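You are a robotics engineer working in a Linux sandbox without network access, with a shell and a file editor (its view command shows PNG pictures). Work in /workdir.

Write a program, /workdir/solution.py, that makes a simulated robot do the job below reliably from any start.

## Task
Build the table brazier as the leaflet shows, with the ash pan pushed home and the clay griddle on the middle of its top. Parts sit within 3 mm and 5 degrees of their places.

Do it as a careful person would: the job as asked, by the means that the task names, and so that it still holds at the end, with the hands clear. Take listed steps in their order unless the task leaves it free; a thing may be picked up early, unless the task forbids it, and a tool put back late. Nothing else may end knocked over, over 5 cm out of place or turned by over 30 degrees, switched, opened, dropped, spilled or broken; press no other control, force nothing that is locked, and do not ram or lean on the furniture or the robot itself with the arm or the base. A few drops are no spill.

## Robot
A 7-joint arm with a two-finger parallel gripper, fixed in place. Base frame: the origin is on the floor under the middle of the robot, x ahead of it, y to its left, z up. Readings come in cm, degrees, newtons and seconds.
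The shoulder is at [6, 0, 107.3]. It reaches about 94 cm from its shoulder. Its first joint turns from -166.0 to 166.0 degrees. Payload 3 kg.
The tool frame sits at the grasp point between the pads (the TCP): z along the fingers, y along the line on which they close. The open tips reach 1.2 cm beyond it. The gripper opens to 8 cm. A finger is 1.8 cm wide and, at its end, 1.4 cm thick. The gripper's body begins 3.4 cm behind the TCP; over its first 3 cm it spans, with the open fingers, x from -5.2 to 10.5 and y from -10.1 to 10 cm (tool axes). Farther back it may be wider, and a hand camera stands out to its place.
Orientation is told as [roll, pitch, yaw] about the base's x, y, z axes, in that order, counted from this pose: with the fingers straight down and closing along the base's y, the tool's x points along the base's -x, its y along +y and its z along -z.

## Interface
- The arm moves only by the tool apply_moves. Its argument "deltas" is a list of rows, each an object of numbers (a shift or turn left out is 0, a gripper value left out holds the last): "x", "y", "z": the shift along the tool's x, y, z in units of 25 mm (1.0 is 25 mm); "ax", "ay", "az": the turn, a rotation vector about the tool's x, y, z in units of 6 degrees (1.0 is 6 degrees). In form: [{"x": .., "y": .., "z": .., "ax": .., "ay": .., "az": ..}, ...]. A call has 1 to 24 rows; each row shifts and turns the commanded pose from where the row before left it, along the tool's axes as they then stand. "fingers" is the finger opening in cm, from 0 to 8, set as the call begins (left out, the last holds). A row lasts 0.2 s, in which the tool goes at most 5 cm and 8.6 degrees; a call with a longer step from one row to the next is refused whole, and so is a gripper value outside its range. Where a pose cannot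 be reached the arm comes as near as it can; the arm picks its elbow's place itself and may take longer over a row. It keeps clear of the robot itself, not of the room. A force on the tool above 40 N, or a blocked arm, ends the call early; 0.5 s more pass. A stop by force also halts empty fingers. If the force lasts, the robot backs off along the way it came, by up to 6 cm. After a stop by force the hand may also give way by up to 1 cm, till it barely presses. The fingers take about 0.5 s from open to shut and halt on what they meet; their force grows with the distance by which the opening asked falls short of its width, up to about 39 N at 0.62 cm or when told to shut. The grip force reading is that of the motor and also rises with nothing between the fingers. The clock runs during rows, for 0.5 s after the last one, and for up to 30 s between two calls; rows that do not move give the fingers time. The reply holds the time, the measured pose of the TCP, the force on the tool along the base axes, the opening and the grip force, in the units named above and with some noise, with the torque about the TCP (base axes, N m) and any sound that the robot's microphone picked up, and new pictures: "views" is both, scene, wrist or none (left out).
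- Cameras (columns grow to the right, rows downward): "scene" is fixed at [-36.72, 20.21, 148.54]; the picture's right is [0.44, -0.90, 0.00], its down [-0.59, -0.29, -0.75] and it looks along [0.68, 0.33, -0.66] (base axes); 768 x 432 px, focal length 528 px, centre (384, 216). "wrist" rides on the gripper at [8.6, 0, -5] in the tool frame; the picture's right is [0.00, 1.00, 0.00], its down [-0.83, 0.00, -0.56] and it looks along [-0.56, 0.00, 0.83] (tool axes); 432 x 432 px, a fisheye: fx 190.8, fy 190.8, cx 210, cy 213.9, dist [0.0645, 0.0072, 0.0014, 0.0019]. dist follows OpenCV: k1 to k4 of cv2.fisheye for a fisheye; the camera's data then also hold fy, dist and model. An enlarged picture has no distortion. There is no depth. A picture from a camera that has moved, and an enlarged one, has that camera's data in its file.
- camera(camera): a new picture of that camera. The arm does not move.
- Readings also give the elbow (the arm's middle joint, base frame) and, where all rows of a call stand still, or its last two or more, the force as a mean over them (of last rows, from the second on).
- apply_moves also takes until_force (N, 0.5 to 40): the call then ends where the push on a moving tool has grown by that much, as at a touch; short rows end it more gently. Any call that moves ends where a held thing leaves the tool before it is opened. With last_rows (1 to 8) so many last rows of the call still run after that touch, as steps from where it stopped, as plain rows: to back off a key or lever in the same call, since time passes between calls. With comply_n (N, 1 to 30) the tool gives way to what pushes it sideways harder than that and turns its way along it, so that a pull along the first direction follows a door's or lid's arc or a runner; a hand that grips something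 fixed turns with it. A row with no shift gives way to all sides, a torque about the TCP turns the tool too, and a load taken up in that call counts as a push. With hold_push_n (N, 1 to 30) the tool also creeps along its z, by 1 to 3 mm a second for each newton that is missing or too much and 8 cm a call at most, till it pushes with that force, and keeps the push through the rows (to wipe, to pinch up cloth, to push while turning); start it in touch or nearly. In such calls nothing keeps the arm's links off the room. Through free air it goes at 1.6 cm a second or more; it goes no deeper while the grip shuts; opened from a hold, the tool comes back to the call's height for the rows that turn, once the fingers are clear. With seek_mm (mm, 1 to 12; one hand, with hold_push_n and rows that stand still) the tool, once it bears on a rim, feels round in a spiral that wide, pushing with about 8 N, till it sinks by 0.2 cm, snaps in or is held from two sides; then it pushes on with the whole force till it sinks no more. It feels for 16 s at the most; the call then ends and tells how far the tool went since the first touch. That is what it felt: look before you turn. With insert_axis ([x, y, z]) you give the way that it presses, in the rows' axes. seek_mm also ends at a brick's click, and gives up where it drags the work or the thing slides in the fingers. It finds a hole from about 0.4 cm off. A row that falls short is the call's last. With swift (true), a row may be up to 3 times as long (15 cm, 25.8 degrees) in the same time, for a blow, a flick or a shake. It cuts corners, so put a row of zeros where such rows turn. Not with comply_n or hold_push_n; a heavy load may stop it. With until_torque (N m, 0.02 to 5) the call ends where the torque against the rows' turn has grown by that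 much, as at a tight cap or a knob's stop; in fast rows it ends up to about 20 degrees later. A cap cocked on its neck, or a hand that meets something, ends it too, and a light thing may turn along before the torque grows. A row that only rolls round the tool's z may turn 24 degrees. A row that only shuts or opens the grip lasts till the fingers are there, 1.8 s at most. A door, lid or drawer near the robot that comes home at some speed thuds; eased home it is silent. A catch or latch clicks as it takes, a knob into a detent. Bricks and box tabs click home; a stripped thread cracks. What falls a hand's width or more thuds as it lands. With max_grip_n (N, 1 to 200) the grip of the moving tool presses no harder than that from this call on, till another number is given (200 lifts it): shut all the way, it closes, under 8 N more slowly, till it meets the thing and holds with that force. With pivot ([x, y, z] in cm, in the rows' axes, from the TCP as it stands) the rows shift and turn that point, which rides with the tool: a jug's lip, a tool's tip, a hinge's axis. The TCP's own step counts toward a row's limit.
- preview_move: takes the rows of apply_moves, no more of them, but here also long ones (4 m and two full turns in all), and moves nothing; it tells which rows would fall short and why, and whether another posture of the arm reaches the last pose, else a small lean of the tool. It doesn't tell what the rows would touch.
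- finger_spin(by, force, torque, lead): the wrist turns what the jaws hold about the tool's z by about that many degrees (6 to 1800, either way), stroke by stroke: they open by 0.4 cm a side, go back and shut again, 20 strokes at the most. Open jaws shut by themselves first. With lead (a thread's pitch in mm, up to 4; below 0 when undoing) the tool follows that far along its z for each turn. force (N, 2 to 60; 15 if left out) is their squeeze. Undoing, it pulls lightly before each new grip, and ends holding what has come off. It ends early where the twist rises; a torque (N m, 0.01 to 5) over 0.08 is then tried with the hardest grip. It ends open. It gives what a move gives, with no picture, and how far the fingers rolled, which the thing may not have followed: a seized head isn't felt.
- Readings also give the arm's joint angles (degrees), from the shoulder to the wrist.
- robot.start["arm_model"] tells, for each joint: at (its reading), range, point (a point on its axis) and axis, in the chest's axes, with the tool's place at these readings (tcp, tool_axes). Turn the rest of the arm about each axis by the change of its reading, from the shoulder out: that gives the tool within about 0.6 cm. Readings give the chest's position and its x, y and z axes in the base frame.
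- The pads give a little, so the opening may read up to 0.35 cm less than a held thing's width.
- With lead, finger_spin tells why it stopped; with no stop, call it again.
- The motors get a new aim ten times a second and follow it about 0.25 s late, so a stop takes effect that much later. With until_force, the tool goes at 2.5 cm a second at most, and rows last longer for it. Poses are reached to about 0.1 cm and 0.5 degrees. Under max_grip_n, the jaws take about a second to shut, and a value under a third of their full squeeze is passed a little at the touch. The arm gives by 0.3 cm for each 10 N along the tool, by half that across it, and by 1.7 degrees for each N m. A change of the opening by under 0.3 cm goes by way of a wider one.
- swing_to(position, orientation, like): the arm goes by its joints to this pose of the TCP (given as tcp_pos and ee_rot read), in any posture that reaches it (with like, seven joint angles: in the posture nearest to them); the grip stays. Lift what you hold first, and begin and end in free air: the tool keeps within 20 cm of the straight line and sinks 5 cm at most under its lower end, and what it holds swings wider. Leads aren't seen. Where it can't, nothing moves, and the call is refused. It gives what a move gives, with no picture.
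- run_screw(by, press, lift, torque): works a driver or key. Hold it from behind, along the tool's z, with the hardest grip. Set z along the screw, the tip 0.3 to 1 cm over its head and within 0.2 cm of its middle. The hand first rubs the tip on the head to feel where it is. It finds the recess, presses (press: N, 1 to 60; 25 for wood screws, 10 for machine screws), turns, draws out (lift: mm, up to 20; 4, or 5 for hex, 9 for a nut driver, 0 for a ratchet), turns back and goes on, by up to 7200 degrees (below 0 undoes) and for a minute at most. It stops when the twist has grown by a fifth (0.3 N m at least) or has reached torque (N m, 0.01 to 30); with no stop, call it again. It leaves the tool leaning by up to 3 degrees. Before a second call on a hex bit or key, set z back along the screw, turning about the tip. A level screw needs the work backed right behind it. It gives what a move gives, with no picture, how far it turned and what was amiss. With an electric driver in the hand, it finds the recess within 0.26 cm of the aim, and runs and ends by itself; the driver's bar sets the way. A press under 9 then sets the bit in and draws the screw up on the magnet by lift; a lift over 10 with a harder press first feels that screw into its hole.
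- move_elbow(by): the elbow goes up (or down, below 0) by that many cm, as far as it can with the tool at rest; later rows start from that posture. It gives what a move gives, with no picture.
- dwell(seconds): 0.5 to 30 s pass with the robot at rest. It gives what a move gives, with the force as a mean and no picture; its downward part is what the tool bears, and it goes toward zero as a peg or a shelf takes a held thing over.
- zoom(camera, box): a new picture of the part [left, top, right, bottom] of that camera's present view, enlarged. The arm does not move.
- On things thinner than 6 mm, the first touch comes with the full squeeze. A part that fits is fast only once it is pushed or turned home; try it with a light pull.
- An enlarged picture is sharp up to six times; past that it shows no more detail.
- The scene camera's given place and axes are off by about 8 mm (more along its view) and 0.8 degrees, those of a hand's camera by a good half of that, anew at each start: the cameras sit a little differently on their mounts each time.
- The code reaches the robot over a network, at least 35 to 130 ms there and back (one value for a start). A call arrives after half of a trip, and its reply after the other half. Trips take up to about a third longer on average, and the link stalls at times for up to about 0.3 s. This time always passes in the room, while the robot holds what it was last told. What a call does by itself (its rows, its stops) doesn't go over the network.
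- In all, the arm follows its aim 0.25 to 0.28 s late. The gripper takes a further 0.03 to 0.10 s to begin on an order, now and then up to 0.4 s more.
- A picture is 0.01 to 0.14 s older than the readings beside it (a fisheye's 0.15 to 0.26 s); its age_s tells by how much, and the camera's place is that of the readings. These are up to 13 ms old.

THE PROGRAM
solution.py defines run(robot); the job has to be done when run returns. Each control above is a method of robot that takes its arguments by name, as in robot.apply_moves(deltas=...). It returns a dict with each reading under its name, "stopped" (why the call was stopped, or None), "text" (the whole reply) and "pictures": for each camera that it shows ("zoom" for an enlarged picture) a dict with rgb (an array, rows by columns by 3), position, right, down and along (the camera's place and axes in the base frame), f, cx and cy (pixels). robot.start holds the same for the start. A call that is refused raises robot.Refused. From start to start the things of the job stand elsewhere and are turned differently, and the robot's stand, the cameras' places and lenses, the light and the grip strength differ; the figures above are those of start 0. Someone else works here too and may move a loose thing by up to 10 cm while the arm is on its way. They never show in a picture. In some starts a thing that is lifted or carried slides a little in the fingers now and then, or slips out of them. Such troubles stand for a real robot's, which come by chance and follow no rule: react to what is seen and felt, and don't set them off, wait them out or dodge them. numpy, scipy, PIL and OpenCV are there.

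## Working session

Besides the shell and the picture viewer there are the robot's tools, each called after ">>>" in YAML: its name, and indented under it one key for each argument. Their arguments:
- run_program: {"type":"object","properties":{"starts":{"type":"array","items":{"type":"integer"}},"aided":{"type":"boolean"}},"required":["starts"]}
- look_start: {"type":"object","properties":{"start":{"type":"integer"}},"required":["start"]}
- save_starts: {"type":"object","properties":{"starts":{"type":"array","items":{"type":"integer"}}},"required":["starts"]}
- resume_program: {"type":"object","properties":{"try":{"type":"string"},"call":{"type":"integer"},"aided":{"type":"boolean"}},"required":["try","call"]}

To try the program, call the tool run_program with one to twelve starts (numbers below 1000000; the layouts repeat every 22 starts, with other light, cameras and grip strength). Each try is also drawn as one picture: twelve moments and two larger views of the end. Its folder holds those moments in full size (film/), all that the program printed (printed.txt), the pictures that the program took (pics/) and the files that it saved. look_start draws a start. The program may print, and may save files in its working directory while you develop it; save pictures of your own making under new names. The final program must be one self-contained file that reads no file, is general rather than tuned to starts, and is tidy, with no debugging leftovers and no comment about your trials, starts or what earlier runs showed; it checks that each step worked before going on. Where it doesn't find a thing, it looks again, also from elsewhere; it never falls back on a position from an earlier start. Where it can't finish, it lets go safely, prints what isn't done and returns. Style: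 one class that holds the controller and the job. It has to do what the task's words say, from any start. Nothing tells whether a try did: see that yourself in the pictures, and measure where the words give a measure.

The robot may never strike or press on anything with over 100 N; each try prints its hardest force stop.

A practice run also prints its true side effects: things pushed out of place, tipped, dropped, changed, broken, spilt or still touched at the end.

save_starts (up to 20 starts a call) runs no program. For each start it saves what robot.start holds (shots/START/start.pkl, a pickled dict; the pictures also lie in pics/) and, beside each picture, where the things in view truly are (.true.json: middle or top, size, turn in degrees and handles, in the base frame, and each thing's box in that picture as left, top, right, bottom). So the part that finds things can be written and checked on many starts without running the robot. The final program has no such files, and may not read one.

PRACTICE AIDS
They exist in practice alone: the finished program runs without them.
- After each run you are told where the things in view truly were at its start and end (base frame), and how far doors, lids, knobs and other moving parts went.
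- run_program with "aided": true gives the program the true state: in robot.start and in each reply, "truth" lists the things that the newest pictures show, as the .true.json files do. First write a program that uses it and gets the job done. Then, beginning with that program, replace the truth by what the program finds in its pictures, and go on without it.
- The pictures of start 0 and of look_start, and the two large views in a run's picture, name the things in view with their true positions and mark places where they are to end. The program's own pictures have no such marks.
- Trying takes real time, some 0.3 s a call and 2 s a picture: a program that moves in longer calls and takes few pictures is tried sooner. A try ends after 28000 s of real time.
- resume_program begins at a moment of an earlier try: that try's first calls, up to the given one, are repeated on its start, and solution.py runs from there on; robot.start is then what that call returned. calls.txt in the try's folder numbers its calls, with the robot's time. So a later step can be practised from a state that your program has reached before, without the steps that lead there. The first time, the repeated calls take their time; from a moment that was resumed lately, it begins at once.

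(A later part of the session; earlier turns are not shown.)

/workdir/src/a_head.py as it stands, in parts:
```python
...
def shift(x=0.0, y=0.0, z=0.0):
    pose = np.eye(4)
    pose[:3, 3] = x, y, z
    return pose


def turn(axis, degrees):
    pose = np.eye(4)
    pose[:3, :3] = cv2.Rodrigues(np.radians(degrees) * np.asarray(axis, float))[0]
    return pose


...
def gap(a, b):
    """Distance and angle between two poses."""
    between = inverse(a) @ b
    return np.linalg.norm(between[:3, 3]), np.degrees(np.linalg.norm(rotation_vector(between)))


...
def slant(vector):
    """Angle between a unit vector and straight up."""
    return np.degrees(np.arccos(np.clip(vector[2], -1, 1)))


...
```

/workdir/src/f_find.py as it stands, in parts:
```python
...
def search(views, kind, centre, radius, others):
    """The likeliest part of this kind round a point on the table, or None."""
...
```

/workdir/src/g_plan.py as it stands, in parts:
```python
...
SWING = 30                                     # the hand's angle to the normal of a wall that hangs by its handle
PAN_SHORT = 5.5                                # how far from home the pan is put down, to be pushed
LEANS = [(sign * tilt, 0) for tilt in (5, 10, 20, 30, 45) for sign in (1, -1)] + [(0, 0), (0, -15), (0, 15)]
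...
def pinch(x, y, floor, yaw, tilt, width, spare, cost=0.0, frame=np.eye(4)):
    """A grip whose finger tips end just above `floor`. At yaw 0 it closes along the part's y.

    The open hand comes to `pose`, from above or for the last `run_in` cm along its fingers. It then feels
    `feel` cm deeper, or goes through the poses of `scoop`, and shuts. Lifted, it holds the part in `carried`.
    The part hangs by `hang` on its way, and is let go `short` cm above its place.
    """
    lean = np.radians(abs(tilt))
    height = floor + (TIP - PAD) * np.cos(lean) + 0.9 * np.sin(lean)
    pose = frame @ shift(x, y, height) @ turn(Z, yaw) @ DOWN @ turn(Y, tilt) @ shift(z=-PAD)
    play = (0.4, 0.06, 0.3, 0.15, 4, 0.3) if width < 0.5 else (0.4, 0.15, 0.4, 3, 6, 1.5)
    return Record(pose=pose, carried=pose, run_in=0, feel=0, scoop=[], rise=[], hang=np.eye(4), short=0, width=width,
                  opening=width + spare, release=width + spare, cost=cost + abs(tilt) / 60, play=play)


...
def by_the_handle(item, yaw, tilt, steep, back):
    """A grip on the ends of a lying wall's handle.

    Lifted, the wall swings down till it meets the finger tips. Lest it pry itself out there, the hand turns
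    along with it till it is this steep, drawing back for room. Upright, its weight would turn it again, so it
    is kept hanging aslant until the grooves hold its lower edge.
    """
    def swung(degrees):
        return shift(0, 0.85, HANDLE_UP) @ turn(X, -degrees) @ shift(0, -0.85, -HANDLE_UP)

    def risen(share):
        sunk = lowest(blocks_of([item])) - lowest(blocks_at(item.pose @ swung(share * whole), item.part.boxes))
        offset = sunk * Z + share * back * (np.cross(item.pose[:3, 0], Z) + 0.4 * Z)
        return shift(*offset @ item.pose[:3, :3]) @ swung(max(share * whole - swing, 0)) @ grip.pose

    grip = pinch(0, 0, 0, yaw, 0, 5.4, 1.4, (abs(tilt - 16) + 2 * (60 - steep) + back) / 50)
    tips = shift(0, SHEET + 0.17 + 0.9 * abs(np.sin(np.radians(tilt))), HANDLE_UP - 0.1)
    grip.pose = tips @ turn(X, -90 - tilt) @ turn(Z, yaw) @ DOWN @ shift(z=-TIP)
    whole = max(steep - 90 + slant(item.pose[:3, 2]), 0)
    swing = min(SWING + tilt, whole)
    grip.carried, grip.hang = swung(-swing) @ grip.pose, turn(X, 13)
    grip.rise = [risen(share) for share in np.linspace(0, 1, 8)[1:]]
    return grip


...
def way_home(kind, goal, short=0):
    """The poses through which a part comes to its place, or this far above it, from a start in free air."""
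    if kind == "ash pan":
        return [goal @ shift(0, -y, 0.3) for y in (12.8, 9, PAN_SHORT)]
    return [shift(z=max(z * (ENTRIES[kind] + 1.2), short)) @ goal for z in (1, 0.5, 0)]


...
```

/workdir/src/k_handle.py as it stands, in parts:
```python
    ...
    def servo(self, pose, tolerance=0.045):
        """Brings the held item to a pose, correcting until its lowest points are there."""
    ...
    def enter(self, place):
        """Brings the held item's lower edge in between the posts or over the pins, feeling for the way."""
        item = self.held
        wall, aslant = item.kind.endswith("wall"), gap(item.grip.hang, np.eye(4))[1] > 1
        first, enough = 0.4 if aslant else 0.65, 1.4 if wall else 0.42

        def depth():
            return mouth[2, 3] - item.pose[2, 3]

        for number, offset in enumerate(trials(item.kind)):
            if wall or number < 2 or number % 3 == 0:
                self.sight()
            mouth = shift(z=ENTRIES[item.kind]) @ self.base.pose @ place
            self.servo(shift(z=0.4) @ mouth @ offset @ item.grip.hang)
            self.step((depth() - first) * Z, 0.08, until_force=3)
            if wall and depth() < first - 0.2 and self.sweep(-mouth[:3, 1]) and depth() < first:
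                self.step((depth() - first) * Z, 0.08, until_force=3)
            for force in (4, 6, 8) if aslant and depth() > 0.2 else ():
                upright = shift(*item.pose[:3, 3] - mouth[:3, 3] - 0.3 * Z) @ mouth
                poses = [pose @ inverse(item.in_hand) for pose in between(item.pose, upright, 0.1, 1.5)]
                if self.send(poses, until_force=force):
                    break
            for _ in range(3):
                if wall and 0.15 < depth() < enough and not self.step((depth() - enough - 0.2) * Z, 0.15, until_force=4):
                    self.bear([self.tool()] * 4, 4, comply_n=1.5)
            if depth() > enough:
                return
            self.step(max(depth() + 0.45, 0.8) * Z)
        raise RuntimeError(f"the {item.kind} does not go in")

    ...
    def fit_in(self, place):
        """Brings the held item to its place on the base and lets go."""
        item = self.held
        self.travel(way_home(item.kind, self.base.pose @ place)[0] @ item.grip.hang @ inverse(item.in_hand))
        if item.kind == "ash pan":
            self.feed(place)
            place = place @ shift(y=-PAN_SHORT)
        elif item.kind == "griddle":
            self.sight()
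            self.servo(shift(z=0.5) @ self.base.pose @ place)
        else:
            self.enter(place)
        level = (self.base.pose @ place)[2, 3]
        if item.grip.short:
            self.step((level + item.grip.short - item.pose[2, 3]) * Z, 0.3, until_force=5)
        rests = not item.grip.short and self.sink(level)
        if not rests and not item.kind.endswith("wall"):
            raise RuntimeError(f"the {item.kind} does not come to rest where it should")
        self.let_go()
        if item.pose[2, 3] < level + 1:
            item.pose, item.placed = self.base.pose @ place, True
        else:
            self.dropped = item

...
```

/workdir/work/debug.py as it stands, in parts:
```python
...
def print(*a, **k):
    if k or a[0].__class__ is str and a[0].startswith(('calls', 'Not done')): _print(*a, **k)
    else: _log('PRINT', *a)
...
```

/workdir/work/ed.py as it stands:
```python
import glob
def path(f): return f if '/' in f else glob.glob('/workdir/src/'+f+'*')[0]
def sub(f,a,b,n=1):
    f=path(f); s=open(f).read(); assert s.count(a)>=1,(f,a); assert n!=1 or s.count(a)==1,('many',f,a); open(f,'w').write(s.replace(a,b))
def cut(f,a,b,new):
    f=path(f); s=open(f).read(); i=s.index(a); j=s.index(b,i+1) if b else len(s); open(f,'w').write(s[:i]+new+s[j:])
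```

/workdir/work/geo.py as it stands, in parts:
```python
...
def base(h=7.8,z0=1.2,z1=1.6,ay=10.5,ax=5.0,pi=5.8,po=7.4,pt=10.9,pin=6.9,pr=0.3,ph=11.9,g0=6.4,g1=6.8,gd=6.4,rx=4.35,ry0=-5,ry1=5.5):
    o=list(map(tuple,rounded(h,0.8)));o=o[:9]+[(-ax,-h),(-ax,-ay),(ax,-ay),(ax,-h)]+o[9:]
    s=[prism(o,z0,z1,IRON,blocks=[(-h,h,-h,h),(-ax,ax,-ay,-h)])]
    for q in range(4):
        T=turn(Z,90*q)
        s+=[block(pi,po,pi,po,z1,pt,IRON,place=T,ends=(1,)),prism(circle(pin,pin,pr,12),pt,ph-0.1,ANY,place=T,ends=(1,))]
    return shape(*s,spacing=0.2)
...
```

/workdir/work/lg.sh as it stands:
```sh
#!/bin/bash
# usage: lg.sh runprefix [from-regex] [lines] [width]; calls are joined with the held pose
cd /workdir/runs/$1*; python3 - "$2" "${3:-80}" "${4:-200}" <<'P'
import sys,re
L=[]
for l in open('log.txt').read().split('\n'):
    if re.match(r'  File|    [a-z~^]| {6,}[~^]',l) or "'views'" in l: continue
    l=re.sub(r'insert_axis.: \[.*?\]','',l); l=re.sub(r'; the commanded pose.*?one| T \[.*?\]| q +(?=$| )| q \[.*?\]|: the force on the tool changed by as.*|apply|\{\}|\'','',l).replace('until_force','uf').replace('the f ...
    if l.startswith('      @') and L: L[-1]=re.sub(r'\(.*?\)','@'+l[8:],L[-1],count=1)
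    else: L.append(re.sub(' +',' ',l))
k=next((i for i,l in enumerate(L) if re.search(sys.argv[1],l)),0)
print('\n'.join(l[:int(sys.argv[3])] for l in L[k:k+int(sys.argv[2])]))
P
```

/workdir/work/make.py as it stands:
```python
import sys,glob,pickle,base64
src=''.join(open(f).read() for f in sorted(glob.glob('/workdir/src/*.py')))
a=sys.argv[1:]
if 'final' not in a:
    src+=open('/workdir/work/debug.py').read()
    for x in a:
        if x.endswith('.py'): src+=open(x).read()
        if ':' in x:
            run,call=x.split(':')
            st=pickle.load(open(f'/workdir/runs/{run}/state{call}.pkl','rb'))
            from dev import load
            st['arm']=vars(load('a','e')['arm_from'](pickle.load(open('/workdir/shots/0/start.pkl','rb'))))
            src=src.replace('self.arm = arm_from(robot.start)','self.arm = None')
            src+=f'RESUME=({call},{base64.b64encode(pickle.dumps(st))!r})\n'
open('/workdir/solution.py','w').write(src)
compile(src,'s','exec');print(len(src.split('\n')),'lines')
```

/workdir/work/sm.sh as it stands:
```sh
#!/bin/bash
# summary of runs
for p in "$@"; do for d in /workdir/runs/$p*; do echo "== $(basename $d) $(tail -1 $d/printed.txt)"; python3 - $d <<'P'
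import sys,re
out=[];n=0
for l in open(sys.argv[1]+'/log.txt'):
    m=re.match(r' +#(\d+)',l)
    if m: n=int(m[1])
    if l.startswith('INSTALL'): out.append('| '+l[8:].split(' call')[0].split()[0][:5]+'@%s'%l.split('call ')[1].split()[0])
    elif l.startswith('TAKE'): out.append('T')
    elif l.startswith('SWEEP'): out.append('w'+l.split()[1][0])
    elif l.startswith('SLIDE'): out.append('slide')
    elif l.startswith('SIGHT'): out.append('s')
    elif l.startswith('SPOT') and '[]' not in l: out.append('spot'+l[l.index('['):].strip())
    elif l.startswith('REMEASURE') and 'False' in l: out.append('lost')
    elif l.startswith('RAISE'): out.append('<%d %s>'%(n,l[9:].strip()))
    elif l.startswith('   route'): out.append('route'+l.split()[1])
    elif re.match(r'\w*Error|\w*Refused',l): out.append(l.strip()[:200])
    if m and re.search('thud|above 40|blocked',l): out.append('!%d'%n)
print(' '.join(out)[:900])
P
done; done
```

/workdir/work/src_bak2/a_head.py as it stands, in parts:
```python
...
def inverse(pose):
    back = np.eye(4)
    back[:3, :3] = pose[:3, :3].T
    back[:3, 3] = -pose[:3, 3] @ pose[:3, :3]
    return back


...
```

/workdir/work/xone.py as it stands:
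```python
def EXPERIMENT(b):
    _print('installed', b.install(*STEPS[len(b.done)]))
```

```bash
cd /workdir/work; cat > hs3.py <<'E'
import sys,glob,re
for p in sys.argv[1:]:
  for d in sorted(glob.glob('/workdir/runs/'+p+'*')):
    on=False;out=[]
    try: L=open(d+'/log.txt').read().split('\n')
    except: continue
    for l in L:
        if l.startswith('TAKE'):
            if out: print(d.split('/')[-1],*out)
            out=[];on='handle wall' in l and 'open 6.8' in l
        if on and l.startswith('SIGHT'):
            m=re.search(r'item \((.*?) \| (\S+) .*from grip \(.*? \| \S+ (\S+)',l); out.append('s%s/%s'%(m[2],m[3]))
        if on and l.startswith('SWEEP'): out.append('w'+l.split()[1][0])
        if on and not out and re.search(r"'fingers': 0.0",l): out.append('F'+re.search(r' w \S+ (\S+)',l)[1])
        if on and l.startswith('RAISE'): out.append(l[9:40])
    if out: print(d.split('/')[-1],*out)
E
python3 hs3.py 041 059 035; ls ../runs/059_start507 | grep state
```

```text
041_start400 F21.8 glide the handle wall slipped o
041_start400 F22.1 s50.0/12.6 s13.2/12.4 wT
041_start400 F22.5 s34.3/8.6 travel the handle wall slipped 
041_start400 F22.3 glide the handle wall slipped o
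041_start400 F21.9 s32.0/10.9 s12.3/11.6 wT
041_start401 F40.3 s62.5/-20.2 s10.5/-17.8
041_start402 F31.9 s61.9/-4.3 s12.4/-3.7
041_start402 F31.7 s38.1/12.3 s10.9/14.1
041_start403 F29.8 s49.6/8.7 s19.6/1.9 wF s23.2/-8.5 wF s19.9/-15.4 wT
041_start404 take the hand met something on 
041_start404 F24.0 glide the handle wall slipped o
041_start404 F24.2 s46.1/-0.3 travel the handle wall slipped  locate the handle wall is not w advance the hand cannot get at  advance the hand cannot get at  advance the hand cannot get at  advance the hand cannot get at  advance the hand cannot get at  advance the hand cannot get at  advance the hand cannot get at  advance the hand cannot get at 
041_start405 F27.7 s68.1/-9.3 s13.0/-9.2 wT
041_start406 F33.2 s43.9/-1.7 s4.5/6.3
041_start407 F34.7 s86.1/-35.6 s12.9/-35.5 wT
041_start408 F23.5 s34.9/7.5 s10.6/9.9 wT
041_start410 F38.3 s60.2/-17.3 s-4.7/0.4 wT
041_start411 F27.1 s47.0/12.3 s28.8/-3.6 enter the handle wall slipped o advance the hand cannot get at  advance the hand cannot get at  advance the hand cannot get at  advance the hand cannot get at  advance the hand cannot get at  advance the hand cannot get at  advance the hand cannot get at  advance the hand cannot get at  advance the hand cannot get at  advance the hand cannot get at  advance the hand cannot get at  advance the hand cannot get at  advance the hand cannot get at 
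059_start500 F31.1 s38.1/-8.5 s13.0/-8.4 wT
059_start501 F34.3 s39.8/-10.1 s7.0/-4.2
059_start502 F29.8 s23.1/6.3 s12.9/6.2
059_start503 F45.0 s69.0/-39.6 s13.5/-40.1 wT
059_start504 F32.0 s63.0/-33.9 s13.1/-34.0 wT
059_start504 F32.1 s34.7/-5.4 s13.7/-5.9
059_start505 F27.4 s36.2/11.4 s12.9/11.6 wT
059_start506 F37.6 take the handle wall slipped ou
059_start506 F38.0 s35.4/-5.6 s15.6/-8.2
059_start507 F24.0 s29.9/-0.0 s20.0/-6.6 wF s19.9/-13.5 wF s18.2/-18.6 wF s19.9/-25.5 wF s18.8/-31.3 wF s20.5/-39.0 wF s17.2/-43.2
059_start508 F26.1 s28.6/1.5 s13.1/1.3 wT
059_start509 F35.8 s33.6/-4.2 s14.7/-5.9 wT
059_start510 F38.5 s34.8/-5.5 s13.5/-5.9 wT
059_start510 F38.8 s32.1/-2.6 s12.9/-2.6
059_start511 F31.7 s35.2/-5.4 s13.0/-5.6
035_start112 F34.1 s48.6/2.0 s12.5/2.0
035_start113 F37.6 s64.4/1.0 s12.8/1.1 s13.3/0.8
035_start115 F39.1 s59.7/-17.1 s-1.5/-2.8
state187.pkl
state193.pkl
state196.pkl
state20.pkl
state225.pkl
state228.pkl
state255.pkl
state263.pkl
state266.pkl
state275.pkl
state291.pkl
state315.pkl
state318.pkl
state346.pkl
state349.pkl
state370.pkl
state44.pkl
state47.pkl
state71.pkl
state74.pkl
state86.pkl
```

```bash
cd /workdir/work; python3 - <<'E'
from ed import *
sub('k','''            self.servo(shift(z=0.4) @ mouth @ offset @ item.grip.hang)
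''','''            lean = np.clip(slant(item.pose[:3, 2]), HANG, 24) * aslant      # a weak grip lets it sag
            self.servo(shift(z=0.4) @ mouth @ offset @ turn(X, lean))
''')
sub('k','''        wall, aslant = item.kind.endswith("wall"), gap(item.grip.hang, np.eye(4))[1] > 1
''','''        wall, aslant = item.kind.endswith("wall"), item.grip.aslant
''')
sub('k','''way_home(item.kind, self.base.pose @ place)[0] @ item.grip.hang @ inverse(item.in_hand))''','''way_home(item.kind, self.base.pose @ place)[0] @ turn(X, HANG * item.grip.aslant) @ inverse(item.in_hand))''')
sub('g','''    grip.carried, grip.hang = swung(-swing) @ grip.pose, turn(X, 13)''','''    grip.carried, grip.aslant = swung(-swing) @ grip.pose, True''')
sub('g','hang=np.eye(4)','aslant=False')
sub('g','The part hangs by `hang` on its way, and is let go','The part may hang `aslant` on its way, and is let go')
sub('g','''PAN_SHORT = 5.5 ''','''HANG = 13                                      # the slant at which a wall's handle is straight above its lower edge
PAN_SHORT = 5.5 ''')
E
grep -n 'hang\b' ../src/*.py | cut -c1-140; python3 make.py 059_start507:86 xone.py; ls ../runs/041_start403 | grep state | tr '\n' ' '
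```

```text
../src/g_plan.py:29:    The part may hang `aslant` on its way, and is let go `short` cm above its place.
../src/h_move.py:107:        """The blocks of what the hand holds, as it sits there and as it may come to hang."""
../src/h_move.py:113:        """The poses, moved back so that the load does not hang near the table's edge."""
2203 lines
state147.pkl state153.pkl state156.pkl state179.pkl state182.pkl state193.pkl state197.pkl state20.pkl state221.pkl state227.pkl state249.pkl state257.pkl state260.pkl state281.pkl state284.pkl state306.pkl state309.pkl state328.pkl state41.pkl state44.pkl state73.pkl state76.pkl state87.pkl 
```

>>> resume_program:
  try: "059_start507"
  call: 86

```text
start 507: the program ran to its end; ended at 268 s after 35 calls; force stops 0; side effects: none; picture: runs/060_start507/film.png
truly, at the start (base frame, cm): pierced wall middle [51.4, 36.1, 79.3], turned -3.0 degrees; handle wall middle [48.0, 56.4, 75.5], turned -115.0 degrees; handle wall middle [51.7, 43.9, 79.3], turned -3.0 degrees; draught wall middle [51.2, 32.7, 79.3], turned -3.0 degrees; ash pan middle [69.6, 36.3, 75.7], turned -6.0 degrees; fire grate middle [67.2, 59.0, 75.5], turned 82.0 degrees; pot frame middle [5.7, 60.2, 75.0], turned -90.0 degrees; clay griddle middle [13.0, 39.0, 75.5], turned 20.0 degrees; brazier base middle [33.5, 44.1, 79.9], turned 0.0 degrees; brazier leaflet middle [36.5, 75.4, 87.3], turned 0.0 degrees; ring bracket middle [-11.1, 47.6, 75.7], turned 4.0 degrees; hinge fork middle [-10.7, 37.5, 76.8], turned 0.0 degrees; wall rack middle [51.5, 38.9, 75.1], turned -3.0 degrees
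truly, at the end (base frame, cm): pierced wall middle [33.6, 52.1, 80.3], turned 0.0 degrees; handle wall middle [26.7, 45.5, 80.3], turned 90.0 degrees; handle wall middle [40.3, 45.5, 80.3], turned -90.0 degrees; draught wall middle [51.2, 32.8, 79.3], turned -3.0 degrees; ash pan middle [69.6, 36.3, 75.7], turned -6.0 degrees; fire grate middle [67.2, 59.0, 75.5], turned 82.0 degrees; pot frame middle [5.7, 60.2, 75.0], turned -90.0 degrees; clay griddle middle [13.0, 39.0, 75.5], turned 20.0 degrees; brazier base middle [33.5, 44.2, 79.9], turned 0.0 degrees; wall rack middle [51.5, 38.8, 75.1], turned -3.0 degrees; brazier leaflet middle [36.5, 75.4, 87.3], turned 0.0 degrees; hinge fork middle [-10.7, 37.5, 76.8], turned 0.0 degrees
installed True
calls 121 t 267.5 real 68 cpu 15
```

```bash
cd /workdir/work; ./lg.sh 060_start507 'TAKE handle wall' 50 175 | grep -v '^ BASE' | cut -c1-175
```

```text
TAKE handle wall (-0.00 1.70 7.08 | -0.0 60.0 90.0) open 6.800000000000001 scoop 46 short 0.0
 #92 t204.4 4 {fingers: 6.8} (16.04 11.18 8.49 | -0.8 1.2 -24.6) F [0.2, -0.2, 0.7] w 6.77 0.1
REMEASURE handle wall True (22.02 8.37 2.45 | 104.5 -0.2 -114.5) change (0.01 -0.02 -0.00 | -0.2 0.0 -0.3) d002_re_handle_wall
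 #95 t207.5 3 {uf: 6} (15.88 11.16 4.81 | -0.4 1.1 -24.7) F [-0.7, 0.0, 0.2] w 6.77 0.0
 #96 t209.3 6 {uf: 5} (15.92 11.05 2.57 | -0.4 1.1 -24.7) F [-0.1, -0.3, 0.3] w 6.77 0.0
 #97 t210.9 4 {fingers: 0.0} (15.96 11.05 2.61 | -0.3 1.5 -24.6) F [-0.17, -0.03, 0.23] w 5.2 24.0
 #98 t215.1 17 {uf: 15} (16.35 11.02 7.13 | -0.2 29.9 -24.3) F [0.3, -0.5, -2.4] w 5.18 23.6 
 #99 t217.1 7 {uf: 15} @(18.29 10.19 2.97 | 30.1 -0.1 -114.2) F [-0.3, -0.2, -2.0] w 5.18 23.6 
 #100 t218.3 3 (16.44 11.05 10.14 | -0.2 29.9 -24.3) F [0.17, -0.11, -2.52] w 5.18 23.5
SIGHT handle wall base (-0.00 0.00 0.00 | 0.0 0.0 -0.0) item (18.34 10.12 2.98 | 30.3 -0.1 -114.4) from grip (-0.02 -0.04 0.18 | -0.1 -0.3 0.3) [0.79/150] d003_sight_handle_wa
 #102 t225.4 24 (4.79 3.73 21.01 | -0.0 39.6 86.8) F [0.4, -0.8, -2.1] w 5.18 23.4 
 #103 t229.4 17 (-6.89 0.05 19.45 | 0.4 47.4 -179.7) F [0.1, -0.1, -2.6] w 5.12 21.8 
SIGHT handle wall base (0.05 0.05 -0.01 | 0.0 -0.0 0.1) item (-7.18 -0.03 11.78 | 19.8 -0.1 89.7) from grip (-0.04 -0.03 0.69 | 0.0 -7.3 0.3) [0.71/130, 0.70/129, 0.87/210] d0
 #107 t237.8 2 {uf: 6} @(-6.62 0.08 11.25 | 19.8 -0.1 89.8) F [-0.4, 0.2, -2.3] w 5.11 21.8
 #108 t240.4 10 {uf: 3} @(-6.65 0.10 10.53 | 19.8 -0.1 89.7) F [-0.2, -0.3, -2.2] w 5.11 22.3 
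 #109 t243.8 14 {uf: 4} (-8.94 0.04 17.56 | 0.7 67.2 -178.9) F [0.7, 0.4, -3.2] w 5.11 21.8 
 #110 t245.8 7 {uf: 4} @(-6.67 0.04 9.40 | 0.1 -0.2 90.4) F [0.4, 0.0, -2.3] w 5.11 21.6 
 #111 t249.9 18 {uf: 6} @(-6.74 0.04 2.20 | 0.0 -0.1 90.3) F [1.7, 0.0, -1.6] w 5.11 21.3 
 #112 t251.8 10 {uf: 4} @(-6.79 0.02 1.83 | 0.0 -0.2 90.3) F [0.1, 0.1, -0.7] w 5.11 21.6 STOP 6
 #113 t253.3 3 {fingers: 6.8} (-9.19 -0.03 9.19 | 0.6 67.2 -179.1) F [-0.03, 0.04, 0.2] w 6.81 0.0
 #114 t256.2 5 {uf: 10} (-9.88 -0.10 14.49 | 0.5 67.1 -179.1) F [0.0, 0.5, -0.1] w 6.81 0.1
ROUND call 114
 #115 t261.9 24 (-8.84 -0.81 17.46 | -7.2 -8.6 -6.3) F [0.4, -0.2, 0.1] w 6.81 0.1 
 #116 t263.1 3 (-7.68 0.58 19.33 | -0.4 -5.2 -24.9) F [-0.3, -0.3, -0.1] w 6.81 0.1
REMEASURE handle wall True (-6.75 -0.02 2.09 | -0.5 -0.1 90.0) change (-0.02 0.15 0.29 | -0.5 -0.1 -0.0) d005_re_handle_wall
 #119 t266.7 9 (-10.53 -2.51 18.94 | -0.0 -20.3 35.7) F [0.7, 0.4, -0.5] w 6.81 0.1 
REMEASURE handle wall True (-6.73 -0.11 1.96 | -0.2 -0.1 90.0) change (-0.09 -0.02 -0.13 | 0.3 0.0 0.0) d006_re_handle_wall
```

```bash
cd /workdir/work; python3 make.py 059_start500:198 xone.py
```

```text
2203 lines
```

>>> resume_program:
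  try: "059_start500"
  call: 198

```text
start 500: the program ran to its end; ended at 491 s after 38 calls; force stops 0; side effects: none; picture: runs/061_start500/film.png
truly, at the start (base frame, cm): pierced wall middle [58.9, 5.3, 79.3], turned -35.0 degrees; handle wall middle [60.8, 7.9, 79.3], turned -35.0 degrees; handle wall middle [70.1, 20.1, 75.5], turned -99.0 degrees; draught wall middle [57.0, 2.5, 79.3], turned -35.0 degrees; ash pan middle [72.1, -3.8, 75.7], turned -39.0 degrees; fire grate middle [87.5, 13.4, 75.5], turned -68.0 degrees; pot frame middle [42.8, 52.2, 75.0], turned -44.0 degrees; clay griddle middle [29.5, 34.3, 75.5], turned 22.0 degrees; wall rack middle [60.5, 7.6, 75.1], turned -35.0 degrees; brazier base middle [51.4, 25.2, 79.9], turned -45.0 degrees
truly, at the end (base frame, cm): pierced wall middle [56.9, 30.8, 80.3], turned -45.0 degrees; handle wall middle [57.1, 21.4, 80.3], turned -135.0 degrees; handle wall middle [47.5, 30.9, 80.3], turned 45.0 degrees; draught wall middle [47.7, 21.6, 80.3], turned -45.0 degrees; ash pan middle [50.9, 24.6, 77.5], turned -45.0 degrees; fire grate middle [52.4, 26.1, 81.1], turned -45.0 degrees; pot frame middle [42.8, 52.2, 75.0], turned -44.0 degrees; clay griddle middle [29.5, 34.3, 75.5], turned 22.0 degrees; brazier base middle [51.4, 25.2, 79.9], turned -45.0 degrees; wall rack middle [60.5, 7.4, 75.1], turned -35.0 degrees; brazier leaflet middle [75.6, 45.2, 87.3], turned -45.0 degrees
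installed True
calls 236 t 490.6 real 89 cpu 21
```

```bash
cd /workdir; work/sm.sh 061; cat src/b_shape.py src/f_find.py
```

```text
== 061_start500 calls 236 t 490.6 real 89 cpu 21
| grate@199 slide T s s
# ---------------------------------------------------------------- shapes

ANY, BLUE, RED, CLAY, IRON, METAL, PAPER, SHINE, GREY, BROWN = range(10)


def rectangle(x0, x1, y0, y1):
    return [(x0, y0), (x1, y0), (x1, y1), (x0, y1)]


def circle(x, y, radius, sides=16):
    angles = np.arange(sides) * 2 * np.pi / sides
    return np.c_[x + radius * np.cos(angles), y + radius * np.sin(angles)]


def prism(outline, low, high, tint, place=np.eye(4), holes=(), ends=(0, 1), blocks=None):
    """An outline (anticlockwise) drawn out along z: its edges, and boxes that fill it.

    An edge is its two ends and the normals of its two faces. `ends` tells which of the
    lower and upper rims stand free.
    """
    edges = []
    for ring in [np.array(outline, float)] + [np.array(hole, float)[::-1] for hole in holes]:
        along = unit(np.roll(ring, -1, 0) - ring)
        outward = np.c_[along[:, 1], -along[:, 0], np.zeros(len(ring))]
        for i, corner in enumerate(ring):
            following = ring[(i + 1) % len(ring)]
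            for end in ends:
                height = high if end else low
                edges.append([(*corner, height), (*following, height), outward[i], Z if end else -Z])
            if np.cross(outward[i - 1], outward[i])[2] > 0 and high - low > 0.5:
                edges.append([(*corner, low), (*corner, high), outward[i - 1], outward[i]])
    edges = np.array(edges, float) @ place[:3, :3].T
    edges[:, :2] += place[:3, 3]
    if blocks is None:
        (x0, y0), (x1, y1) = np.min(outline, 0), np.max(outline, 0)
        blocks = [(x0, x1, y0, y1)]
    corners = [carry(place, [(x0, y0, low), (x1, y1, high)]) for x0, x1, y0, y1 in blocks]
    return Record(edges=edges, tint=tint, boxes=[(c.min(0), c.max(0)) for c in corners])


def block(x0, x1, y0, y1, z0, z1, tint, **options):
    return prism(rectangle(x0, x1, y0, y1), z0, z1, tint, **options)


def shape(*solids, spacing=0.3):
    """A part: points along its edges, to fit to pictures, and boxes, to hide things and to avoid."""
    rows, tints, owners = [], [], []
    for number, solid in enumerate(solids):
        for start, end, first, second in solid.edges:
            count = max(1, int(round(np.linalg.norm(end - start) / spacing)))
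            for fraction in (np.arange(count) + 0.5) / count:
                rows.append([start + fraction * (end - start), unit(end - start), first, second])
            tints += [solid.tint] * count
            owners += [number] * count
    rows = np.array(rows)
    return Record(points=rows[:, 0], tangents=rows[:, 1], first=rows[:, 2], second=rows[:, 3],
                  tints=np.array(tints), owners=np.array(owners),
                  boxes=np.array([box for solid in solids for box in solid.boxes]),
                  box_owners=np.array([n for n, solid in enumerate(solids) for _ in solid.boxes]))


def joined(part, other, place):
    """The shape of a part with another one set square on it."""
    moved = Record(points=carry(place, other.points), boxes=np.sort(carry(place, other.boxes), 1), tints=other.tints,
                   owners=other.owners + part.owners.max() + 1, box_owners=other.box_owners + part.owners.max() + 1,
                   **{name: getattr(other, name) @ place[:3, :3].T for name in ("tangents", "first", "second")})
    return Record(**{name: np.concatenate([values, getattr(moved, name)]) for name, values in vars(part).items()})




# ---------------------------------------------------------------- finding the parts

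ROUGH, FINE = (1.5, 1.1, 0.8, 0.6, 0.4, 0.3, 0.2), (0.5, 0.4, 0.3, 0.2, 0.15, 0.1, 0.07, 0.05)
FLAT, IN_SLOT, PROPPED = (3, 3, 0.01, 0, 0, 20), (3, 2, 0.01, 0.4, 0, 10), (3, 3, 1, 10, 8, 20)
BUILT_IN, ANYHOW = (0.3, 0.3, 0.3, 1.5, 1.5, 3), (2, 2, 2, 15, 15, 15)
SLOT = np.array([[(-7.5, -0.8, -0.1), (7.5, 0.8, 1.4)]])
NEXT_SLOTS = [shift(x) for x in (0, -1.5, 1.5)]      # the grate looks much the same one slot on
IN_RACK = shift(z=RACK_FLOOR)
HANDLE_ON_TOP = shift(0, 4.35, 2.43) @ turn(X, 105)
SURE = {"base": 0.6, "ash pan": 0.33, "pot frame": 0.5, "griddle": 0.5, "grate": 0.5}
RESTS = {"base": [(np.eye(4), 360)], "ash pan": [(shift(y=-4.65), 360)], "grate": [(np.eye(4), 180)],
         "pot frame": [(np.eye(4), 90)], "griddle": [(np.eye(4), 180)], "draught wall": [(IN_RACK, 180)],
         "handle wall": [(HANDLE_ON_TOP, 360)]}


def thing(kind, pose, fallen=False, placed=False):
    return Record(kind=kind, part=(FALLEN if fallen else SHAPES)[kind], pose=pose, fallen=fallen, placed=placed)


def become(item, other):
    item.part, item.pose, item.placed, item.fallen = other.part, other.pose, other.placed, other.fallen


def middle(item):
    return carry(item.pose, (item.part.boxes.min((0, 1)) + item.part.boxes.max((0, 1))) / 2)


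def points_of(item):
    return carry(item.pose, item.part.points)


def lies(item):
    return item.kind.endswith("wall") and slant(item.pose[:3, 2]) > 30


def lies_flat(item):
    return abs(item.pose[2, 1]) > 0.9


def screens_of(things, *left_out):
    return [(other.pose, other.part.boxes) for other in things if all(other is not item for item in left_out)]


def settled(views, item, reaches, screens):
    """The item as it fits the views best, resting as it does now, with its share of matched outline."""
    result = thing(item.kind, item.pose, item.fallen, item.placed)
    part, freedom, pivot = result.part, FLAT, shift(*middle(item))
    if item.placed or item.fallen:
        freedom = ANYHOW if item.fallen else BUILT_IN
    elif lies(item):
        freedom, pivot = PROPPED, item.pose @ shift(z=WALL_HEIGHT / 2) @ turn(X, -90)
    elif item.kind.endswith("wall"):
        part, freedom, pivot = cornered(part), IN_SLOT, item.pose
        screens = screens + [(item.pose, SLOT)]
    result.pose, _ = fit(views, part, item.pose, freedom, reaches, screens, pivot)
    share, result.count = support(views, result.part, result.pose, screens)
    tint = tinted(views, result.part, result.pose, screens)
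    if item.kind == "pierced wall" and (item.fallen or item.placed):      # it mirrors what is round it
        share, tint = 0.7 * share + 0.3 * support(views, VENTS, result.pose, screens)[0], tint + 0.25
    result.score = share * result.count / (result.count + 15) * ramp(tint, 0, 0.7)
    return result


def convincing(item):
    """The score above which a fit is believed."""
    if item.placed:
        return 0.33
    return 0.58 if item.fallen and item.kind == "pierced wall" else SURE.get(item.kind, 0.42)


def rocked(views, item, screens):
    """The fit of a fallen item, tipped this way and that about its edges till it gets no better."""
    size = np.ptp(item.part.boxes, axis=(0, 1))
    sides = np.eye(3)[np.argsort(size)[1:]]
    while item.fallen and item.score < 0.75:
        centre = carry(inverse(item.pose), middle(item))
        edges = [(shift(*centre + end * size * across), along) for along, across in (sides, sides[::-1]) for end in (0.5, -0.5)]
        guesses = [item.pose @ edge @ turn(along, angle) @ inverse(edge) for edge, along in edges for angle in (10, -10, 22, -22)]
        best = max((settled(views, thing(item.kind, guess, True), ROUGH[2:] + FINE[4:6], screens) for guess in guesses),
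                   key=lambda fitted: fitted.score)
        if best.score < item.score + 0.02:
            break
        item = best
    return item


def in_fingers(views, item, pads, screens):
    """The pose of a held item, which may have turned about the pads or slid between them."""
    edge_on = item.grip.width < 0.5
    part = cornered(item.part) if edge_on else item.part
    down = unit(pads[:3, :3] @ (pads[2, :3] * (-1, 0, -1)))
    near, far = ([view for view in views if view.name == name] for name in ("wrist", "scene"))
    clues = [(near, part, True), (far, item.part, not edge_on)] + [(far, VENTS, False)] * (item.kind == "pierced wall")

    def attempt(guess, reaches, seen=views):
        pose, _ = fit(seen, part, guess, item.grip.play, reaches, screens, pads)
        away, turned = np.linalg.norm(carry(pose @ inverse(item.pose), pads[:3, 3]) - pads[:3, 3]), gap(pose, item.pose)[1]
        shares, counts = np.transpose([support(group, marks, pose, screens, evenly) for group, marks, evenly in clues])
        change = away / 8 + turned / 50
        doubt = min(change, 0.08) + change / 6 + edge_on * np.clip(turned - 1, 0, 2) / 25
        return np.average(shares, weights=np.minimum(counts, 60) + 1) - doubt / (1 + edge_on * (counts[1] > 60)), pose

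    tried = [attempt(item.pose, reaches) for reaches in (FINE, FINE[3:], FINE[5:])]
    if max(score for score, _ in tried) < 0.78:
        moves = list(product((0,), (0,), (0, 3, -3, 6, -6, 10, -10, 15, -15, 22, -22, 30, -30)))
        moves += product((0.7, 1.4, 2.1, 2.8), (0,), (0, 7, -7, 16, -16))
        facing = far if edge_on and support(far, item.part, item.pose, screens)[1] > 60 else []
        if facing:
            moves += product((0, 1.2), (1, -1), (0, 8, -8, 18, -18))
        guesses = [shift(*slid * down + side * np.cross(down, pads[:3, 1])) @ pads @ turn(Y, angle) @ inverse(pads) @ item.pose
                   for slid, side, angle in moves]
        rough = [attempt(guess, (0.8, 0.6, 0.4, 0.3, 0.15, 0.08), facing or views) for guess in guesses]
        rough.sort(key=lambda fitted: -fitted[0])
        tried += [attempt(pose, reaches) for _, pose in rough[:3] for reaches in (FINE, FINE[4:])]
    return max(tried, key=lambda fitted: fitted[0])[1]


def true_up(view, base, screens):
    """Corrects the place of a view's camera by the base, whose pose is known. Tells whether that went well."""
    start, best = view.camera, (0, view.camera)
    for pitch, yaw in sorted(product(np.arange(-2, 2.1, 0.5), repeat=2), key=np.linalg.norm):
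        view.camera = start @ turn(X, pitch) @ turn(Y, yaw)
        view.camera = view.camera @ fit([view], base.part, base.pose, np.zeros(6), ROUGH[1:] + FINE[4:], screens,
                                        lens_freedom=(0.5, 0.5, 1, 1, 1, 0.7))[1]
        share, count = support([view], base.part, base.pose, screens)
        if count > 60 and share > best[0]:
            best = share, view.camera
        if best[0] > 0.78:
            break
    share, view.camera = best
    return share > 0.5


def twins(item):
    """Poses in which a part looks nearly as it does in this one."""
    if item.kind == "griddle":
        moves = [turn(Z, angle) for angle in range(0, 180, 12)]
    elif item.kind == "base":
        moves = QUARTERS
    elif item.kind == "grate":
        moves = [quarter @ slot for quarter in QUARTERS[:2] for slot in NEXT_SLOTS]
    elif item.kind.endswith("wall") and item.fallen:
        moves = [shift(z=WALL_HEIGHT / 2) @ turn(axis, 180) @ shift(z=-WALL_HEIGHT / 2) for axis in (0 * X, X, Y, Z)]
    elif item.kind == "handle wall" and lies(item):
        about = shift(*middle(item))
        return [about @ quarter @ inverse(about) @ item.pose for quarter in QUARTERS]
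    elif item.kind == "handle wall":
        moves = QUARTERS[::2]
    elif item.kind == "ash pan":
        moves = [np.eye(4), shift(y=12) @ turn(Z, 180)]
    else:
        moves = QUARTERS[:1]
    return [item.pose @ move for move in moves]


def nearest(views, point, count):
    """The views that show a point best."""
    def remoteness(view):
        local = carry(inverse(view.camera), point)
        return np.linalg.norm(local) + 100 * (not in_picture(view, local, project(view, local), 25) or local[1] > 0.3 * local[2])
    return sorted(views, key=remoteness)[:count]


def overlaps(item, others):
    """Does the item take up room that another thing has?"""
    blocks = blocks_at(item.pose, item.part.boxes)
    return any(np.linalg.norm(middle(other) - middle(item)) < 1.5
               or clearance(blocks, blocks_at(other.pose, other.part.boxes)) < -0.7
               for other in others if "rack" not in (item.kind, other.kind))


def best_of(views, kind, guesses, others, fallen=False):
    """The best of the fits that begin at these guesses, or None."""
    screens = screens_of(others)

    def ranked(poses, reaches):
        items = [thing(kind, pose, fallen) for pose in poses]
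        items = [settled(nearest(views, middle(item), 4), item, reaches, screens) for item in items]
        return sorted((item for item in items if fallen and item.score > 0.72 or not overlaps(item, others)),
                      key=lambda item: -item.score)

    first = ranked(guesses, ROUGH)[:4 if fallen else 2]
    if first and first[0].score < 0.7:
        first += [rocked(nearest(views, middle(item), 4), item, screens) for item in first if fallen]
    second = ranked([pose for item in first for pose in twins(item)], ROUGH[1:] + FINE[4:6])
    return second[0] if second else None


def table_edge(views, base, screens):
    """The table, found by its front edge, which runs along before the base."""
    part = SHAPES["table"]
    poses = [fit(views, part, base.pose @ turn(Z, yaw) @ shift(y=y), (0, 2, 0, 0, 0, 5), ROUGH + FINE[4:], screens)[0]
             for y in np.arange(-29, -10, 2.5) for yaw in (0, -7, 7)]
    return thing("table", max(poses, key=lambda pose: np.prod(support(views, part, pose, screens))))


def search(views, kind, centre, radius, others):
    """The likeliest part of this kind round a point on the table, or None."""
    wide = [view for view in views if view.dist is not None]
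    screens = screens_of([other for other in others if other.kind != "rack"])
    guesses = [pose for rest, period in RESTS.get(kind, ())
               for pose in likely_poses(wide, SHAPES[kind], rest, np.arange(0, period, 10), centre, radius, screens)]
    racked = [other for other in others if other.kind.endswith("wall") and not lies(other) and not other.placed]
    for wall in racked[:1]:
        level = shift(*wall.pose[:3, 3]) @ turn(Z, heading(wall.pose[:3, 0]))
        for half in QUARTERS[::2]:
            if kind == "rack":
                guesses += [level @ half @ shift(0, -slot, -RACK_FLOOR) for slot in RACK_SLOTS]
            elif kind.endswith("wall"):
                guesses += [level @ shift(y=y) @ half for y in np.arange(-12, 12.1, 1.2) if abs(y) > 2]
    if kind.endswith("wall"):
        guesses += [rack.pose @ shift(0, slot, RACK_FLOOR) @ half for rack in others if rack.kind == "rack"
                    for slot in RACK_SLOTS for half in QUARTERS[::2]]
    if kind == "base":
        guesses += [pose @ turn(Z, angle) for pose in guesses[:3] for angle in range(10, 90, 10)]
    return best_of(views, kind, guesses, others)


def leaning_poses(others):
    """Poses in which a wall stands in the rack or leans on one that does."""
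    poses = [rack.pose @ shift(0, slot, RACK_FLOOR) for rack in others if rack.kind == "rack" for slot in RACK_SLOTS]
    for wall in (other for other in others if other.kind.endswith("wall") and not lies(other)):
        for half, foot, away in product(QUARTERS[::2], (0, RACK_TOP - RACK_FLOOR), np.arange(1.5, 8.6, 1)):
            angle = max(np.arctan2(away, WALL_HEIGHT - foot), np.arcsin(away / WALL_HEIGHT))
            poses.append(wall.pose @ half @ shift(0, away + 2 * SHEET, foot) @ turn(X, np.degrees(angle)))
    return poses


def vented_poses(view, count=3):
    """Poses of the pierced wall that go with the likeliest double rows of spots in a view."""
    grey = view.rgb.mean(-1)
    ring = np.array([np.roll(grey, step, (0, 1)) for step in np.round(circle(0, 0, 3.7, 12)).astype(int)])
    contrast = np.abs(cv2.GaussianBlur(grey, (0, 0), 0.7) - np.median(ring, 0)) - 1.5 * ring.std(0)
    spots = np.argwhere((contrast == cv2.dilate(contrast, np.ones((5, 5)))) & (contrast > 4))[:, ::-1]
    spots = spots[np.linalg.norm(spots - (view.cx, view.cy), axis=1) < 1.05 * view.f]
    if len(spots) < 8:
        return []
    lens = np.array([(view.f, 0, view.cx), (0, view.f, view.cy), (0, 0, 1)])
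    rays = cv2.fisheye.undistortPoints(spots[None].astype(float), lens, np.array(view.dist))[0]
    tree = KDTree(rays)
    near = tree.query(rays, 7)[1]
    origin, along, up = np.array([(rays[n[0]], rays[a] - rays[n[0]], rays[b] - rays[n[0]])
                                  for n in near for a in n[1:] for b in n[1:] if a != b]).transpose(1, 0, 2)[:, :, None]
    columns, rows = np.tile(np.arange(-3, 4), 2)[:, None], np.repeat((0, 1), 7)[:, None]
    misses, partners = tree.query(origin + columns * along + rows * up)
    hits = ramp(misses / np.minimum(*np.linalg.norm([along, up], axis=3)), 0.5, 0.1)
    hits *= np.abs(np.sum(unit(along) * unit(up), 2)) < 0.85
    poses = []
    for n in np.argsort(-hits.sum(1))[:count]:
        if hits[n].sum() > 7:
            _, turns, shifts, _ = cv2.solvePnPGeneric(HOLES[hits[n] > 0], rays[partners[n, hits[n] > 0]], np.eye(3), None,
                                                      flags=cv2.SOLVEPNP_IPPE)
            poses += [view.camera @ nudge(np.r_[offset[:, 0], angles[:, 0]]) for angles, offset in zip(turns, shifts)]
    return [pose @ flip for pose in poses if np.isfinite(pose).all() for flip in (np.eye(4), shift(z=12.5) @ turn(X, 180))]


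def search_fallen(views, kind, centre, radius, others):
    """The likeliest part of this kind round a point, however it lies there, or None."""
    part = FALLEN[kind]
    tint = GREY if part.tints[0] == METAL else part.tints[0]
    kin = {BLUE: (BLUE,), RED: (RED, CLAY), CLAY: (RED, CLAY)}.get(tint, (ANY, IRON, METAL, PAPER))
    alike = [(other.pose, other.part.boxes[np.isin(other.part.box_owners, other.part.owners[np.isin(other.part.tints, kin)])])
             for other in others if other.kind != "rack"]
    wide = [view for view in views if view.dist is not None]
    guesses = tumbled_poses(wide, part, UPRIGHT if kind.endswith("wall") else np.eye(4), tint, centre, radius,
                            screens_of(others), alike)
    if kind.endswith("wall"):
        guesses += leaning_poses(others)
    if kind == "pierced wall":
        guesses += [pose for view in wide for pose in vented_poses(view) if -3 < pose[2, 3] - centre[2] < 25]
    return best_of(views, kind, guesses, others, fallen=True)
```

View /workdir/runs/059_start504/film.png

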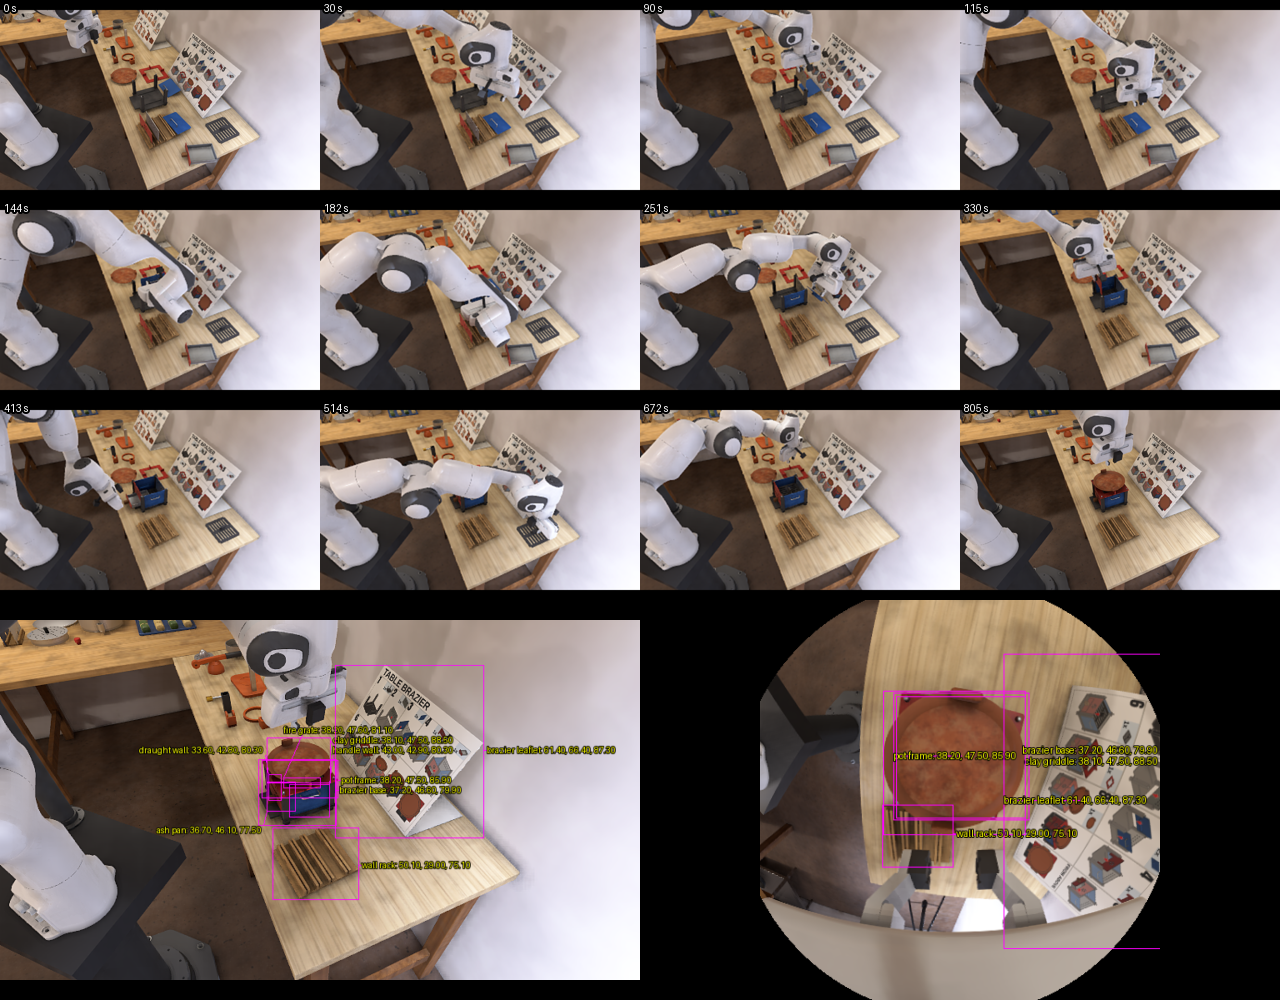

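```bash
cd /workdir/runs/059_start504; ls | grep -v '^d0\|^state' ; ls film; cat printed.txt | tail -5; cd /workdir/work; ls *.py | tr '\n' ' '
```

```text
calls.txt
film
film.png
log.txt
pics
printed.txt
solution.py
00_0s.png
01_30s.png
02_90s.png
03_115s.png
04_144s.png
05_182s.png
06_251s.png
07_330s.png
08_413s.png
09_514s.png
10_672s.png
11_805s.png
calls 370 t 804.8 real 1142 cpu 200
a1.py a2.py a3.py a4.py a5.py a6.py cols.py crops.py debug.py det.py det2.py dev.py e1.py e10.py e11.py e12.py e13.py e14.py e15.py e16.py e17.py e18.py e19.py e2.py e20.py e21.py e22.py e23.py e24.py e25.py e26.py e27.py e3.py e30.py e31.py e32.py e4.py e5.py e6.py e7.py e8.py e9.py ed.py fg.py g1.py g2.py g3.py g4.py geo.py gs.py hs.py hs2.py hs3.py layouts.py lib0.py make.py mont.py off.py off2.py p1.py p2.py p3.py p4.py p5.py sc.py sg.py sg2.py sg3.py show.py show2.py sl.py survey_rec.py t1.py tb.py tf.py vw.py x0.py x1.py x2.py x3.py x4.py xdraw.py xdrop.py xdrop2.py xenter.py xhand.py xone.py xpinch.py xpress.py xslide.py xspread.py xsweep.py 
```

```bash
cd /workdir/work; python3 make.py; df -h /workdir | tail -1
```

```text
2200 lines
/dev/vda        252G   14G   68G  18% /
```

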